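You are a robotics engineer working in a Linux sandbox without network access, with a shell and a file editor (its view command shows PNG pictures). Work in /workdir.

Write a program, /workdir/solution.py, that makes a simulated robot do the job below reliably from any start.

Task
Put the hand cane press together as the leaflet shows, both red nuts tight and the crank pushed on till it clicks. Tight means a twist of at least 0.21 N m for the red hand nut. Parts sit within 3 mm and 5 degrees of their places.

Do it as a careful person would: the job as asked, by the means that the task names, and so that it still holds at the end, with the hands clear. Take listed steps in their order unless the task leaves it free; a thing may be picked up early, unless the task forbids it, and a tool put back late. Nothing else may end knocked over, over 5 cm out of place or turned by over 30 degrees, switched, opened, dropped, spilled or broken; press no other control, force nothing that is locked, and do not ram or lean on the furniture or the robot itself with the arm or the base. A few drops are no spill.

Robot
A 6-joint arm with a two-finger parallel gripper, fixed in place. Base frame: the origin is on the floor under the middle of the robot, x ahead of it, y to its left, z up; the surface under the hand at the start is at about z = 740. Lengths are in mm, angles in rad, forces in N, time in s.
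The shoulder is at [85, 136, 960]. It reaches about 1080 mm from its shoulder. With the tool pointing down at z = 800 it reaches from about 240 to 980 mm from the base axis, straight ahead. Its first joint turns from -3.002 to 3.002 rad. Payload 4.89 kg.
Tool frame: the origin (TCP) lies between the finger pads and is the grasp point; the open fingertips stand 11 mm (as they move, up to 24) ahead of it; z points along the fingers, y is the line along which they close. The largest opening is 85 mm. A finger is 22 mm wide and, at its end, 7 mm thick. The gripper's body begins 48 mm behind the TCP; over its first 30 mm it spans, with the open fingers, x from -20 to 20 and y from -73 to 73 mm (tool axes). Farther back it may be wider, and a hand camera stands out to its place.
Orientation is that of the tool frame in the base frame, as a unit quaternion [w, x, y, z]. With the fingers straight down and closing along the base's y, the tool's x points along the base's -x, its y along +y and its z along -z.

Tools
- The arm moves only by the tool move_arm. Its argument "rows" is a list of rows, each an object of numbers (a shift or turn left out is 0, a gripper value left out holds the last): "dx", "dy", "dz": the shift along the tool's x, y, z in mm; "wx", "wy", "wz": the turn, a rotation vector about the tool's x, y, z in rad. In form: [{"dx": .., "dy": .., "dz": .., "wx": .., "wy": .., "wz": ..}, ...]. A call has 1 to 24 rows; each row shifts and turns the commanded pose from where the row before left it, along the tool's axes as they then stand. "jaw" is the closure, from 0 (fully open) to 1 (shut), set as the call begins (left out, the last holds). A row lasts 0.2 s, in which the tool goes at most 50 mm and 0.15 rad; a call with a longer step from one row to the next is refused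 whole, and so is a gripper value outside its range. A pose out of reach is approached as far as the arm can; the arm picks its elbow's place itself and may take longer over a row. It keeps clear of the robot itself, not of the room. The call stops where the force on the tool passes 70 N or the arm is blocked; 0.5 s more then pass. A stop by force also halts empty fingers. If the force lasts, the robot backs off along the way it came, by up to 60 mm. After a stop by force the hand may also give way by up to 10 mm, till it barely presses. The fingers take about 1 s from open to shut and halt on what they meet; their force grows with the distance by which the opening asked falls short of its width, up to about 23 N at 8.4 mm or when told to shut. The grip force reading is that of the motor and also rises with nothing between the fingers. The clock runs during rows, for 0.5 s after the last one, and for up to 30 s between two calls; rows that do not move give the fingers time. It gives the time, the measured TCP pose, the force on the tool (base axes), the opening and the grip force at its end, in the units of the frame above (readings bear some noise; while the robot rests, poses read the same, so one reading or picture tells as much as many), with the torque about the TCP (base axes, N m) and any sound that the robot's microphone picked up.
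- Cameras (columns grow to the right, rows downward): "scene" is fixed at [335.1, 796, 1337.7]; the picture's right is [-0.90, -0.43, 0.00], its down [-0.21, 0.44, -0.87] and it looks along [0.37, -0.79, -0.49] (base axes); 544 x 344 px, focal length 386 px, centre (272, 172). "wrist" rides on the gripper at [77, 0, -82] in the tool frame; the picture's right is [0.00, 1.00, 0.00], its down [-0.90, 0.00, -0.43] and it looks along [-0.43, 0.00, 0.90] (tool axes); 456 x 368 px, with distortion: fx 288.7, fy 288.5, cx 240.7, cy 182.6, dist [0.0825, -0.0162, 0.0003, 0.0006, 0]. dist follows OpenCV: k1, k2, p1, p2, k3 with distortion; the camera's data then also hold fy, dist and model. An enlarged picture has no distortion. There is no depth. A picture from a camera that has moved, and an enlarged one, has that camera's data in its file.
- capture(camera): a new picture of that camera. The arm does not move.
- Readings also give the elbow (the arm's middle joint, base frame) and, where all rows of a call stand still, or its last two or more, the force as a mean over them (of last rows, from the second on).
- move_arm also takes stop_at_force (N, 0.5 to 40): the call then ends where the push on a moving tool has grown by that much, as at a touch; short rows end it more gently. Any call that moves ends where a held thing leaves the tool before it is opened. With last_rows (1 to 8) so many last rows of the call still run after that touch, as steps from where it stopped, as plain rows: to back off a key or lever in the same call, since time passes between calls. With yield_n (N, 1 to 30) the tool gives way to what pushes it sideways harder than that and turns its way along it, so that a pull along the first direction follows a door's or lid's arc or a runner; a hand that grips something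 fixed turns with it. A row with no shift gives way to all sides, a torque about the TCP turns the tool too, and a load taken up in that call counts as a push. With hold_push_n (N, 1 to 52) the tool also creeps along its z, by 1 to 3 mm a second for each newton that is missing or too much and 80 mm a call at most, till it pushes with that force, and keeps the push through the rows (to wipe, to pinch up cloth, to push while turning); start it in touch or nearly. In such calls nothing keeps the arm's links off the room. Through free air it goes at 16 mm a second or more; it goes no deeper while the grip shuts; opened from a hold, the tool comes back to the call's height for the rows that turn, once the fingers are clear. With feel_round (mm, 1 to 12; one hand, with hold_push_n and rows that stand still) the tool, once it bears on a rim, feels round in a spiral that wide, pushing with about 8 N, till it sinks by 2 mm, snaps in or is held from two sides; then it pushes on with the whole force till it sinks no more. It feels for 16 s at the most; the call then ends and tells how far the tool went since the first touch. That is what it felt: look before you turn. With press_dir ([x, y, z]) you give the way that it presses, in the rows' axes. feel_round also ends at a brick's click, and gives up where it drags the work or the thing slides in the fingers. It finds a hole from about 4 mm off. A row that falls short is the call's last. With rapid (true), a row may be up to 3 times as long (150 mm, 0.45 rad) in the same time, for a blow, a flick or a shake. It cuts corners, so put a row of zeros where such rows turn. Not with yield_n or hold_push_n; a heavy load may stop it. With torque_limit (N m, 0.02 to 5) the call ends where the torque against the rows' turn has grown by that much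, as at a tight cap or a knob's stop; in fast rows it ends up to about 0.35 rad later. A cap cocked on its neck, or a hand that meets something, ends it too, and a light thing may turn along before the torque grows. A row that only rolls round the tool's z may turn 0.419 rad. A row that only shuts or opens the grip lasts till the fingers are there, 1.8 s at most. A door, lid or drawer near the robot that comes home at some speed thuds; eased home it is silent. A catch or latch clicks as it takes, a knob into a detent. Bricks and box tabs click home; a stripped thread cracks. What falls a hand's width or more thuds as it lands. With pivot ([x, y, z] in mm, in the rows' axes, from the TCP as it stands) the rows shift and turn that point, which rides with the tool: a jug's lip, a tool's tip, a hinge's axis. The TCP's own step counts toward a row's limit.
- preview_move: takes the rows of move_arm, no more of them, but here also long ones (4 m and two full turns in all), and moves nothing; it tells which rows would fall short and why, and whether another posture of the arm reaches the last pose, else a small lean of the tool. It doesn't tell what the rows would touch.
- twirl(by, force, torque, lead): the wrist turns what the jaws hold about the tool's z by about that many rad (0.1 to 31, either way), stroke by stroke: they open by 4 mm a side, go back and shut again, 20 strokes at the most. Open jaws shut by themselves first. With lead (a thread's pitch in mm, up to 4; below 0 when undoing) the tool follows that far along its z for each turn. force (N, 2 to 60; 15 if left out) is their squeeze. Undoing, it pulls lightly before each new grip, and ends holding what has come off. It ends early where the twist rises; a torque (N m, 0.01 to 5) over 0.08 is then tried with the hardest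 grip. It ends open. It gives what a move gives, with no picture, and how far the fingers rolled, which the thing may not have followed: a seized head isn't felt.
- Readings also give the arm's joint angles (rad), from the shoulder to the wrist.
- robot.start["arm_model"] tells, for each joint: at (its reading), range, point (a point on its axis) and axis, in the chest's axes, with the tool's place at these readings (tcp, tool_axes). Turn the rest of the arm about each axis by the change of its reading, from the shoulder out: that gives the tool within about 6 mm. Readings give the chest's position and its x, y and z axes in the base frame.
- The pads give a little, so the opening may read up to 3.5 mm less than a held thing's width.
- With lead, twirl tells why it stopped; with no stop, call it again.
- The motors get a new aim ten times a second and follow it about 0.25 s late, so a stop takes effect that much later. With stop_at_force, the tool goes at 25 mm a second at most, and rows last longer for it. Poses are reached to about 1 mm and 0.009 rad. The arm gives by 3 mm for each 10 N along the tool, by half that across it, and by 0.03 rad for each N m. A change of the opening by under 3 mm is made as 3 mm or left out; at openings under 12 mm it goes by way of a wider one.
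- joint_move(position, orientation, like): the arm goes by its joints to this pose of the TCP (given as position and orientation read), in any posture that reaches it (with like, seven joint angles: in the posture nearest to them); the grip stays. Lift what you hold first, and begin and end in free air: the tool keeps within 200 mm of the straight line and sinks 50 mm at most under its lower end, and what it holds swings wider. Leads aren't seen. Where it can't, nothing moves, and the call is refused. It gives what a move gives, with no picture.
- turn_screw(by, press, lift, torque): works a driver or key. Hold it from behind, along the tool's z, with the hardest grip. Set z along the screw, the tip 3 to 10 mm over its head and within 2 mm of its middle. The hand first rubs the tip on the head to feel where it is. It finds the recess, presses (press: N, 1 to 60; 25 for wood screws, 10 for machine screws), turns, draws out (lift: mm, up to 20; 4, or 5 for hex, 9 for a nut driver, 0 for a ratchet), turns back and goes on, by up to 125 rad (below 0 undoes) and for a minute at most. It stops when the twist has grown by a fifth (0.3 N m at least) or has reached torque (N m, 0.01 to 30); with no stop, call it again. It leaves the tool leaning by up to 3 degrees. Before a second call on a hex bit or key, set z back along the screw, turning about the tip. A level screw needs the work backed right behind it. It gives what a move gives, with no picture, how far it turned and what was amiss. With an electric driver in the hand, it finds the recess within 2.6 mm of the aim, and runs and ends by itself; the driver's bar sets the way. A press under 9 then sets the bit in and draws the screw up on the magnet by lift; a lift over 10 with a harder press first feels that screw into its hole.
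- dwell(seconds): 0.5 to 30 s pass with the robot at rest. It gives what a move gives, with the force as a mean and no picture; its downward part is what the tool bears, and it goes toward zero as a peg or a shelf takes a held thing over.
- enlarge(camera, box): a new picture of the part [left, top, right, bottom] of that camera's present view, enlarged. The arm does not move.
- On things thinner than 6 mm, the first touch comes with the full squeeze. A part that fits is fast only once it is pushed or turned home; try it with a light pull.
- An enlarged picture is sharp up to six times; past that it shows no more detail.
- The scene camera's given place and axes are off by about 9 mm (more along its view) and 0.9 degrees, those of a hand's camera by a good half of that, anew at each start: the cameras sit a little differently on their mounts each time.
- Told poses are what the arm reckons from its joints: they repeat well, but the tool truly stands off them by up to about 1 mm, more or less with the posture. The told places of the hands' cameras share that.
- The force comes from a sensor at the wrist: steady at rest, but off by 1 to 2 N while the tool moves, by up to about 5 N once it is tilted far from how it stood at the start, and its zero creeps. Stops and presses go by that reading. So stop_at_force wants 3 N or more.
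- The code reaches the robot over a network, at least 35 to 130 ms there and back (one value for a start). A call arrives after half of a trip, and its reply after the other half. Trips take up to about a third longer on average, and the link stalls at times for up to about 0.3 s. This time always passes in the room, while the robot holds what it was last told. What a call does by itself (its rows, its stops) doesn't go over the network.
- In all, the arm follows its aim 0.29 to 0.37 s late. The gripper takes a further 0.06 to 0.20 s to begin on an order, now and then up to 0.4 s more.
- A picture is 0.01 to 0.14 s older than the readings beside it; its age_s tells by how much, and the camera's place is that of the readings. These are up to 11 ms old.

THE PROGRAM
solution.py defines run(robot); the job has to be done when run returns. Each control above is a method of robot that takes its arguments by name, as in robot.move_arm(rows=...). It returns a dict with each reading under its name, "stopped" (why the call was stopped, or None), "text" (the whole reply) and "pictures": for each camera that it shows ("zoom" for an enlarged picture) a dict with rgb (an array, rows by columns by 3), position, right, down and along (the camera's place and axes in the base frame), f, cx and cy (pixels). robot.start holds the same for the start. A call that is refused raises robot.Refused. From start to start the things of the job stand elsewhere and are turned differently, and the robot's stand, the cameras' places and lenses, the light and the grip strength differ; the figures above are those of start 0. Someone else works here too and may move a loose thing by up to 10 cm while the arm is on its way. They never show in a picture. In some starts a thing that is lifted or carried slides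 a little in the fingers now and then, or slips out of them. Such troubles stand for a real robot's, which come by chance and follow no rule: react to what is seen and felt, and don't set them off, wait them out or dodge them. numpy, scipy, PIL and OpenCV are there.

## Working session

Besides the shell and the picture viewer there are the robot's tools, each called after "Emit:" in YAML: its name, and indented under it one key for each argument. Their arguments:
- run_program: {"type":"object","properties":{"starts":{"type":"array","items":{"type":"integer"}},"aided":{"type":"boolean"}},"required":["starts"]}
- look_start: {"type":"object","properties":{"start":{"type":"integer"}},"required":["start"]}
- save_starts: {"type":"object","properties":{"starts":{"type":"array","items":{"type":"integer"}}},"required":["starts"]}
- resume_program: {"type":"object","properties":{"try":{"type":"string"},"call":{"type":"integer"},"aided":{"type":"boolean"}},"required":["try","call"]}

Start 0 reads:
clock: 0.0
position: [608.0, 36.5, 1173.2]
orientation: [0.0, 0.0, 1.0, 0.0]
contact_force: [0.0, 0.0, 0.0]
moment: [0.0, 0.0, 0.0]
gripper_width: 85.2
grasp_force: 0.2
joint angles: [-0.18, 0.099, 0.0, 1.389, 1.489, 1.571, -0.18]
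elbow: [103.0, -1.0, 1383.1]
chest position: [-0.1, -0.1, 959.8]
chest axes: [[1.0, -0.0002, 0.0], [0.0002, 1.0, 0.0], [0.0, 0.0, 1.0]]
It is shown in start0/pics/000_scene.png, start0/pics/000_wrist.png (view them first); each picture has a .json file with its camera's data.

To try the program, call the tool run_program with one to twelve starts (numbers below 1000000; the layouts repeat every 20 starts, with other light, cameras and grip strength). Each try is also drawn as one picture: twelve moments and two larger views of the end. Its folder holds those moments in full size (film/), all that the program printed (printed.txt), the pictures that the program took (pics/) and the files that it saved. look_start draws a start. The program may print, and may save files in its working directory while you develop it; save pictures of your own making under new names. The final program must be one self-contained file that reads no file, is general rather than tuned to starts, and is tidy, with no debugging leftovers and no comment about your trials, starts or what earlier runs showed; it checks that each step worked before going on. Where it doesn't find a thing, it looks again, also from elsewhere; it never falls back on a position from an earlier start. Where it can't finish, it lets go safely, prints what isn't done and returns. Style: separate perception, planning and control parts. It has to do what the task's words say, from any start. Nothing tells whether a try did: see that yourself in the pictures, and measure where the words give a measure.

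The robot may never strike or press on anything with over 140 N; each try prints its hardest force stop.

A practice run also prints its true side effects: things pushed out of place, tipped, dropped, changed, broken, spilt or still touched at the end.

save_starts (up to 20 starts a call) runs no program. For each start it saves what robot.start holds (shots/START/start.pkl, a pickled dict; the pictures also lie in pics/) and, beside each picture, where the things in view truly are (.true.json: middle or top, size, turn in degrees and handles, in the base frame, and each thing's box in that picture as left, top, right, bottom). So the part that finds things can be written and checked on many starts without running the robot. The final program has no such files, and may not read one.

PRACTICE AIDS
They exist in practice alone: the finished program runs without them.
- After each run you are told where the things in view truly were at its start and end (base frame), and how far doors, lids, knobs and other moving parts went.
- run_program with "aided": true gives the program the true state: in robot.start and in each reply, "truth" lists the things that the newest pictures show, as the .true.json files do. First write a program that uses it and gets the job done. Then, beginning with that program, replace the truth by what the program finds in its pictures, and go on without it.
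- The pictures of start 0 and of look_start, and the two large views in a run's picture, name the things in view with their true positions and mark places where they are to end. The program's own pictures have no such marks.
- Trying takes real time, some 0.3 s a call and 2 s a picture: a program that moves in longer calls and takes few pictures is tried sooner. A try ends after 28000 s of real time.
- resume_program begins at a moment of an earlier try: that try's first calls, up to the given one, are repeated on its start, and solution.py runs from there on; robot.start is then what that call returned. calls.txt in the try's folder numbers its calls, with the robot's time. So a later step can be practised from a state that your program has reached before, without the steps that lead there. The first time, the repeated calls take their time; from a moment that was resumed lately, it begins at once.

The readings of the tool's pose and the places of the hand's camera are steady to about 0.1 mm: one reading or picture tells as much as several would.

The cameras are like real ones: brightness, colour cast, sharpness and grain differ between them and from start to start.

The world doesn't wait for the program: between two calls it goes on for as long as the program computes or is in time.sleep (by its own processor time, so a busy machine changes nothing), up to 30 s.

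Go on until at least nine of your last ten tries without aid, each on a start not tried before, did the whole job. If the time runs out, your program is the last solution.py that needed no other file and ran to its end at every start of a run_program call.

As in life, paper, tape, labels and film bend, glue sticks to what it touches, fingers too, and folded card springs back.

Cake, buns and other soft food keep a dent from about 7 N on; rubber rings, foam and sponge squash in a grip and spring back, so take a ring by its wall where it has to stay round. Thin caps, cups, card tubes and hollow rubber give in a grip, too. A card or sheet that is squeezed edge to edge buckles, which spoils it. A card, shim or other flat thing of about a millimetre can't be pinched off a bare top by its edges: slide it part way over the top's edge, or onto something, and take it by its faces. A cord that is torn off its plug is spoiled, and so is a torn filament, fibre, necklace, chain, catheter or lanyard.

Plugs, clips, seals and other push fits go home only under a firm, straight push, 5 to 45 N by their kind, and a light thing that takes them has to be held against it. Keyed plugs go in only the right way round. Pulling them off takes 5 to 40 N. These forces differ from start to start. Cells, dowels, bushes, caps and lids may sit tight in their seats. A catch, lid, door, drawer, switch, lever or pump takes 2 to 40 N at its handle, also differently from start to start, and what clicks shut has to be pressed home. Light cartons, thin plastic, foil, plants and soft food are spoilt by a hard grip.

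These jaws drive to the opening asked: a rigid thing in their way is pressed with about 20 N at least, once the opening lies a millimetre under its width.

```bash
cd /workdir && ls -laR . | head -50 && cat start0/pics/*.json; nproc; free -g; python3 -c "import numpy, scipy, cv2, PIL, sys; print(sys.version, numpy.__version__, scipy.__version__, cv2.__version__, PIL.__version__)"
```

```text
.:
total 16
drwxr-xr-x  4 agent agent 4096 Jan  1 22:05 .
drwxr-xr-x 22 root  root  4096 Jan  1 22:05 ..
drwxr-xr-x  2 agent agent 4096 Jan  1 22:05 pics
drwxr-xr-x  3 agent agent 4096 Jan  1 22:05 start0

./pics:
total 8
drwxr-xr-x 2 agent agent 4096 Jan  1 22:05 .
drwxr-xr-x 4 agent agent 4096 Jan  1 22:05 ..

./start0:
total 12
drwxr-xr-x 3 agent agent 4096 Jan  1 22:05 .
drwxr-xr-x 4 agent agent 4096 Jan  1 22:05 ..
drwxr-xr-x 2 agent agent 4096 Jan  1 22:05 pics

./start0/pics:
total 612
drwxr-xr-x 2 agent agent   4096 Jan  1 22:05 .
drwxr-xr-x 3 agent agent   4096 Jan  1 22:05 ..
-rw-r--r-- 1 agent agent    195 Jan  1  1970 000_scene.json
-rw-r--r-- 1 agent agent 316387 Jan  1  1970 000_scene.png
-rw-r--r-- 1 agent agent    269 Jan  1  1970 000_wrist.json
-rw-r--r-- 1 agent agent 287197 Jan  1  1970 000_wrist.png
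{"position": [335.1, 796.0, 1337.7], "right": [-0.9037, -0.4281, 0.0], "down": [-0.2096, 0.4424, -0.872], "along": [0.3733, -0.788, -0.4896], "f": 386.4, "cx": 272.0, "cy": 172.0, "age_s": 0.047}{"position": [530.5, 36.7, 1255.3], "right": [0.0014, 1.0, -0.0005], "down": [0.903, -0.0011, 0.4298], "along": [0.4298, -0.001, -0.903], "f": 288.7, "cx": 240.7, "cy": 182.6, "fy": 288.5, "dist": [0.0825, -0.0162, 0.0003, 0.0006, 0], "model": "radial", "age_s": 0.041}2
               total        used        free      shared  buff/cache   available
Mem:               3           0           3           0           0           3
Swap:              0           0           0
3.13.15 (main, Aug  5 2026, 12:25:43) [GCC 15.3.0] 2.3.5 1.16.1 4.12.0 12.3.0
```

View /workdir/start0/pics/000_scene.png

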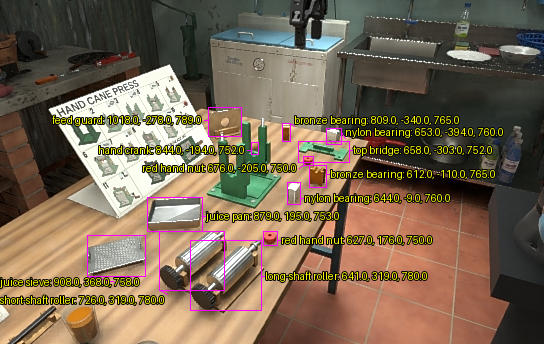

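View /workdir/start0/pics/000_wrist.png

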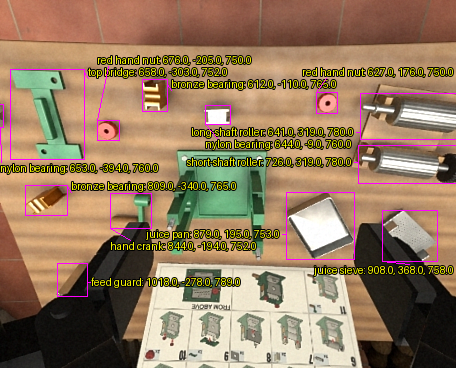

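Emit:
save_starts:
  starts: [0,1,2,3,4,5,6,7,8,9,10,11,12,13,14,15,16,17,18,19]

```text
shots/0: start.pkl, pics/000_scene.true.json, pics/000_wrist.true.json
shots/1: start.pkl, pics/000_scene.true.json, pics/000_wrist.true.json
shots/2: start.pkl, pics/000_scene.true.json, pics/000_wrist.true.json
shots/3: start.pkl, pics/000_scene.true.json, pics/000_wrist.true.json
shots/4: start.pkl, pics/000_scene.true.json, pics/000_wrist.true.json
shots/5: start.pkl, pics/000_scene.true.json, pics/000_wrist.true.json
shots/6: start.pkl, pics/000_scene.true.json, pics/000_wrist.true.json
shots/7: start.pkl, pics/000_scene.true.json, pics/000_wrist.true.json
shots/8: start.pkl, pics/000_scene.true.json, pics/000_wrist.true.json
shots/9: start.pkl, pics/000_scene.true.json, pics/000_wrist.true.json
shots/10: start.pkl, pics/000_scene.true.json, pics/000_wrist.true.json
shots/11: start.pkl, pics/000_scene.true.json, pics/000_wrist.true.json
shots/12: start.pkl, pics/000_scene.true.json, pics/000_wrist.true.json
shots/13: start.pkl, pics/000_scene.true.json, pics/000_wrist.true.json
shots/14: start.pkl, pics/000_scene.true.json, pics/000_wrist.true.json
shots/15: start.pkl, pics/000_scene.true.json, pics/000_wrist.true.json
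shots/16: start.pkl, pics/000_scene.true.json, pics/000_wrist.true.json
shots/17: start.pkl, pics/000_scene.true.json, pics/000_wrist.true.json
shots/18: start.pkl, pics/000_scene.true.json, pics/000_wrist.true.json
shots/19: start.pkl, pics/000_scene.true.json, pics/000_wrist.true.json
```

```bash
cd /workdir && ls -R shots/0; cat shots/0/pics/000_scene.true.json; echo; cat shots/0/pics/000_wrist.true.json; echo; python3 -c "
import pickle
d=pickle.load(open('shots/0/start.pkl','rb'))
for k,v in d.items():
    if k=='pictures':
        for c,p in v.items():
            print(c,{a:(b.shape if a=='rgb' else b) for a,b in p.items()})
    else: print(k,v)
"
```

```text
shots/0:
pics
start.pkl

shots/0/pics:
000_scene.json
000_scene.png
000_scene.true.json
000_wrist.json
000_wrist.png
000_wrist.true.json
{"time_s": 0.0, "things": [{"name": "juice pan", "centre": [879.0, 195.0, 753.0], "size": [96.0, 124.0, 26.0], "yaw": -59.0, "tilt": 0, "foot_top_z": [740.0, 766.0], "box": [147, 197, 202, 231]}, {"name": "juice sieve", "centre": [908.0, 368.0, 758.0], "size": [86.0, 114.0, 36.0], "yaw": -42.0, "tilt": 0, "foot_top_z": [740.0, 776.0], "box": [87, 235, 145, 276]}, {"name": "long-shaft roller", "centre": [641.0, 319.0, 780.0], "size": [49.0, 49.0, 187.0], "yaw": 172.0, "tilt": 90, "foot_top_z": [753.0, 806.0], "box": [190, 240, 261, 310]}, {"name": "short-shaft roller", "centre": [726.0, 319.0, 780.0], "size": [49.0, 49.0, 162.0], "yaw": 172.0, "tilt": 90, "foot_top_z": [753.0, 806.0], "box": [159, 231, 224, 290]}, {"name": "bronze bearing", "centre": [809.0, -340.0, 765.0], "size": [23.0, 40.0, 50.0], "yaw": 25.0, "tilt": 0, "foot_top_z": [740.0, 790.0], "box": [282, 123, 290, 141]}, {"name": "nylon bearing", "centre": [644.0, -9.0, 760.0], "size": [23.0, 40.0, 40.0], "yaw":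 1.0, "tilt": 0, "foot_top_z": [740.0, 780.0], "box": [287, 182, 300, 204]}, {"name": "bronze bearing", "centre": [612.0, -110.0, 765.0], "size": [23.0, 40.0, 50.0], "yaw": -92.0, "tilt": 0, "foot_top_z": [740.0, 790.0], "box": [309, 165, 326, 187]}, {"name": "nylon bearing", "centre": [653.0, -394.0, 760.0], "size": [23.0, 40.0, 40.0], "yaw": 71.0, "tilt": 0, "foot_top_z": [740.0, 780.0], "box": [326, 128, 341, 144]}, {"name": "top bridge", "centre": [658.0, -303.0, 752.0], "size": [152.0, 74.0, 24.0], "yaw": 180.0, "tilt": 0, "foot_top_z": [740.0, 764.0], "box": [298, 141, 349, 162]}, {"name": "feed guard", "centre": [1018.0, -278.0, 789.0], "size": [122.0, 4.0, 86.0], "yaw": -126.0, "tilt": 0, "foot_top_z": [746.0, 832.0], "box": [208, 107, 241, 136]}, {"name": "red hand nut", "centre": [627.0, 176.0, 750.0], "size": [32.0, 32.0, 20.0], "yaw": -70.0, "tilt": 0, "foot_top_z": [740.0, 760.0], "box": [263, 231, 277, 245]}, {"name": "red hand nut", "centre": [676.0, -205.0, 750.0], "size": [32.0, 32.0, 20.0], "yaw": -8.0, "tilt": 0, "foot_top_z": [740.0, 760.0], "box": [303, 156, 313, 165]}, {"name": "hand crank", "centre": [844.0, -194.0, 752.0], "size": [24.0, 80.0, 76.0], "yaw": -145.0, "tilt": 90, "foot_top_z": [740.0, 764.0], "box": [251, 142, 258, 154]}]}
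{"time_s": 0.0, "things": [{"name": "juice pan", "centre": [879.0, 195.0, 753.0], "size": [96.0, 124.0, 26.0], "yaw": -59.0, "tilt": 0, "foot_top_z": [740.0, 766.0], "box": [286, 192, 354, 259]}, {"name": "juice sieve", "centre": [908.0, 368.0, 758.0], "size": [86.0, 114.0, 36.0], "yaw": -42.0, "tilt": 0, "foot_top_z": [740.0, 776.0], "box": [382, 210, 437, 261]}, {"name": "long-shaft roller", "centre": [641.0, 319.0, 780.0], "size": [49.0, 49.0, 187.0], "yaw": 172.0, "tilt": 90, "foot_top_z": [753.0, 806.0], "box": [360, 93, 483, 139]}, {"name": "short-shaft roller", "centre": [726.0, 319.0, 780.0], "size": [49.0, 49.0, 162.0], "yaw": 172.0, "tilt": 90, "foot_top_z": [753.0, 806.0], "box": [358, 145, 465, 183]}, {"name": "bronze bearing", "centre": [809.0, -340.0, 765.0], "size": [23.0, 40.0, 50.0], "yaw": 25.0, "tilt": 0, "foot_top_z": [740.0, 790.0], "box": [25, 185, 67, 215]}, {"name": "nylon bearing", "centre": [644.0, -9.0, 760.0], "size": [23.0, 40.0, 40.0], "yaw": 1.0, "tilt": 0, "foot_top_z": [740.0, 780.0], "box": [205, 105, 230, 124]}, {"name": "bronze bearing", "centre": [612.0, -110.0, 765.0], "size": [23.0, 40.0, 50.0], "yaw": -92.0, "tilt": 0, "foot_top_z": [740.0, 790.0], "box": [142, 79, 167, 111]}, {"name": "nylon bearing", "centre": [653.0, -394.0, 760.0], "size": [23.0, 40.0, 40.0], "yaw": 71.0, "tilt": 0, "foot_top_z": [740.0, 780.0], "box": [-1, 104, 3, 127]}, {"name": "top bridge", "centre": [658.0, -303.0, 752.0], "size": [152.0, 74.0, 24.0], "yaw": 180.0, "tilt": 0, "foot_top_z": [740.0, 764.0], "box": [10, 69, 84, 159]}, {"name": "feed guard", "centre": [1018.0, -278.0, 789.0], "size": [122.0, 4.0, 86.0], "yaw": -126.0, "tilt": 0, "foot_top_z": [746.0, 832.0], "box": [57, 263, 87, 296]}, {"name": "red hand nut", "centre": [627.0, 176.0, 750.0],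 "size": [32.0, 32.0, 20.0], "yaw": -70.0, "tilt": 0, "foot_top_z": [740.0, 760.0], "box": [316, 92, 337, 113]}, {"name": "red hand nut", "centre": [676.0, -205.0, 750.0], "size": [32.0, 32.0, 20.0], "yaw": -8.0, "tilt": 0, "foot_top_z": [740.0, 760.0], "box": [97, 120, 119, 140]}, {"name": "hand crank", "centre": [844.0, -194.0, 752.0], "size": [24.0, 80.0, 76.0], "yaw": -145.0, "tilt": 90, "foot_top_z": [740.0, 764.0], "box": [110, 193, 151, 228]}]}
stopped None
text clock: 0.0
position: [608.0, 36.5, 1173.2]
orientation: [0.0, 0.0, 1.0, 0.0]
contact_force: [0.0, 0.0, 0.0]
moment: [0.0, 0.0, 0.0]
gripper_width: 85.2
grasp_force: 0.2
joint angles: [-0.18, 0.099, 0.0, 1.389, 1.489, 1.571, -0.18]
elbow: [103.0, -1.0, 1383.1]
chest position: [-0.1, -0.1, 959.8]
chest axes: [[1.0, -0.0002, 0.0], [0.0002, 1.0, 0.0], [0.0, 0.0, 1.0]]
clock 0.0
position [608.0, 36.5, 1173.2]
orientation [0.0, 0.0, 1.0, 0.0]
contact_force [0.0, 0.0, 0.0]
moment [0.0, 0.0, 0.0]
gripper_width 85.2
grasp_force 0.2
joint angles [-0.18, 0.099, 0.0, 1.389, 1.489, 1.571, -0.18]
elbow [103.0, -1.0, 1383.1]
chest position [-0.1, -0.1, 959.8]
chest axes [[1.0, -0.0002, 0.0], [0.0002, 1.0, 0.0], [0.0, 0.0, 1.0]]
scene {'position': array([ 335.1,  796. , 1337.7]), 'right': array([-0.9037, -0.4281,  0.    ]), 'down': array([-0.2096,  0.4424, -0.872 ]), 'along': array([ 0.3733, -0.788 , -0.4896]), 'f': 386.4, 'cx': 272.0, 'cy': 172.0, 'age_s': 0.047, 'rgb': (344, 544, 3)}
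wrist {'position': array([ 530.5,   36.7, 1255.3]), 'right': array([ 1.4e-03,  1.0e+00, -5.0e-04]), 'down': array([ 0.903 , -0.0011,  0.4298]), 'along': array([ 0.4298, -0.001 , -0.903 ]), 'f': 288.7, 'cx': 240.7, 'cy': 182.6, 'fy': 288.5, 'dist': array([ 0.0825, -0.0162,  0.0003,  0.0006,  0.    ]), 'model': 'radial', 'age_s': 0.041, 'rgb': (368, 456, 3)}
arm_model {'at': [-0.17994, 0.09913, 0.0, 1.38893, 1.48807, 1.57097, -0.17959], 'range': [[-2.96706, 2.96706], [-1.65806, 1.95477], [0.0, 0.0], [0.03491, 2.86234], [-1.15192, 4.76475], [-2.96706, 2.96706], [-3.05433, 3.05433]], 'point': [[60.0, 0.0, 0.0], [84.7, 135.8, 0.0], [84.7, 135.8, 0.0], [102.6, -0.6, 422.9], [487.0, -70.5, 455.3], [509.7, 54.4, 455.3], [608.1, 36.5, 355.3]], 'axis': [[0.0, 0.0, 1.0], [0.1789, 0.9839, 0.0], [0.0, 0.0, 0.0], [0.1789, 0.9839, 0.0], [-0.1789, -0.9839, 0.0], [-0.9839, 0.1789, 0.0001], [-0.0002, -0.0002, -1.0]], 'slides': [False, False, False, False, False, False, False], 'tcp': [608.1, 36.5, 213.2], 'tool_axes': [[-1.0, 0.0002, 0.0002], [0.0002, 1.0, -0.0002], [-0.0002, -0.0002, -1.0]]}
```

```bash
cd /workdir && mkdir -p v && python3 -c "
from PIL import Image
for s in (0,):
  for c in ('scene','wrist'):
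    im=Image.open(f'shots/{s}/pics/000_{c}.png'); im.resize((im.width*3,im.height*3),Image.LANCZOS).save(f'v/s{s}_{c}.png')
import numpy as np
for c,n in (('scene',3),('wrist',4)):
  for k in range(2):
    ims=[Image.open(f'shots/{s}/pics/000_{c}.png').convert('RGB') for s in range(k*10,k*10+10)]
    w,h=ims[0].size
    M=Image.new('RGB',(w*n,h*((10+n-1)//n)))
    for i,im in enumerate(ims): M.paste(im,((i%n)*w,(i//n)*h))
    M.save(f'v/all_{c}_{k}.png')
"
```

```text
(no output)
```

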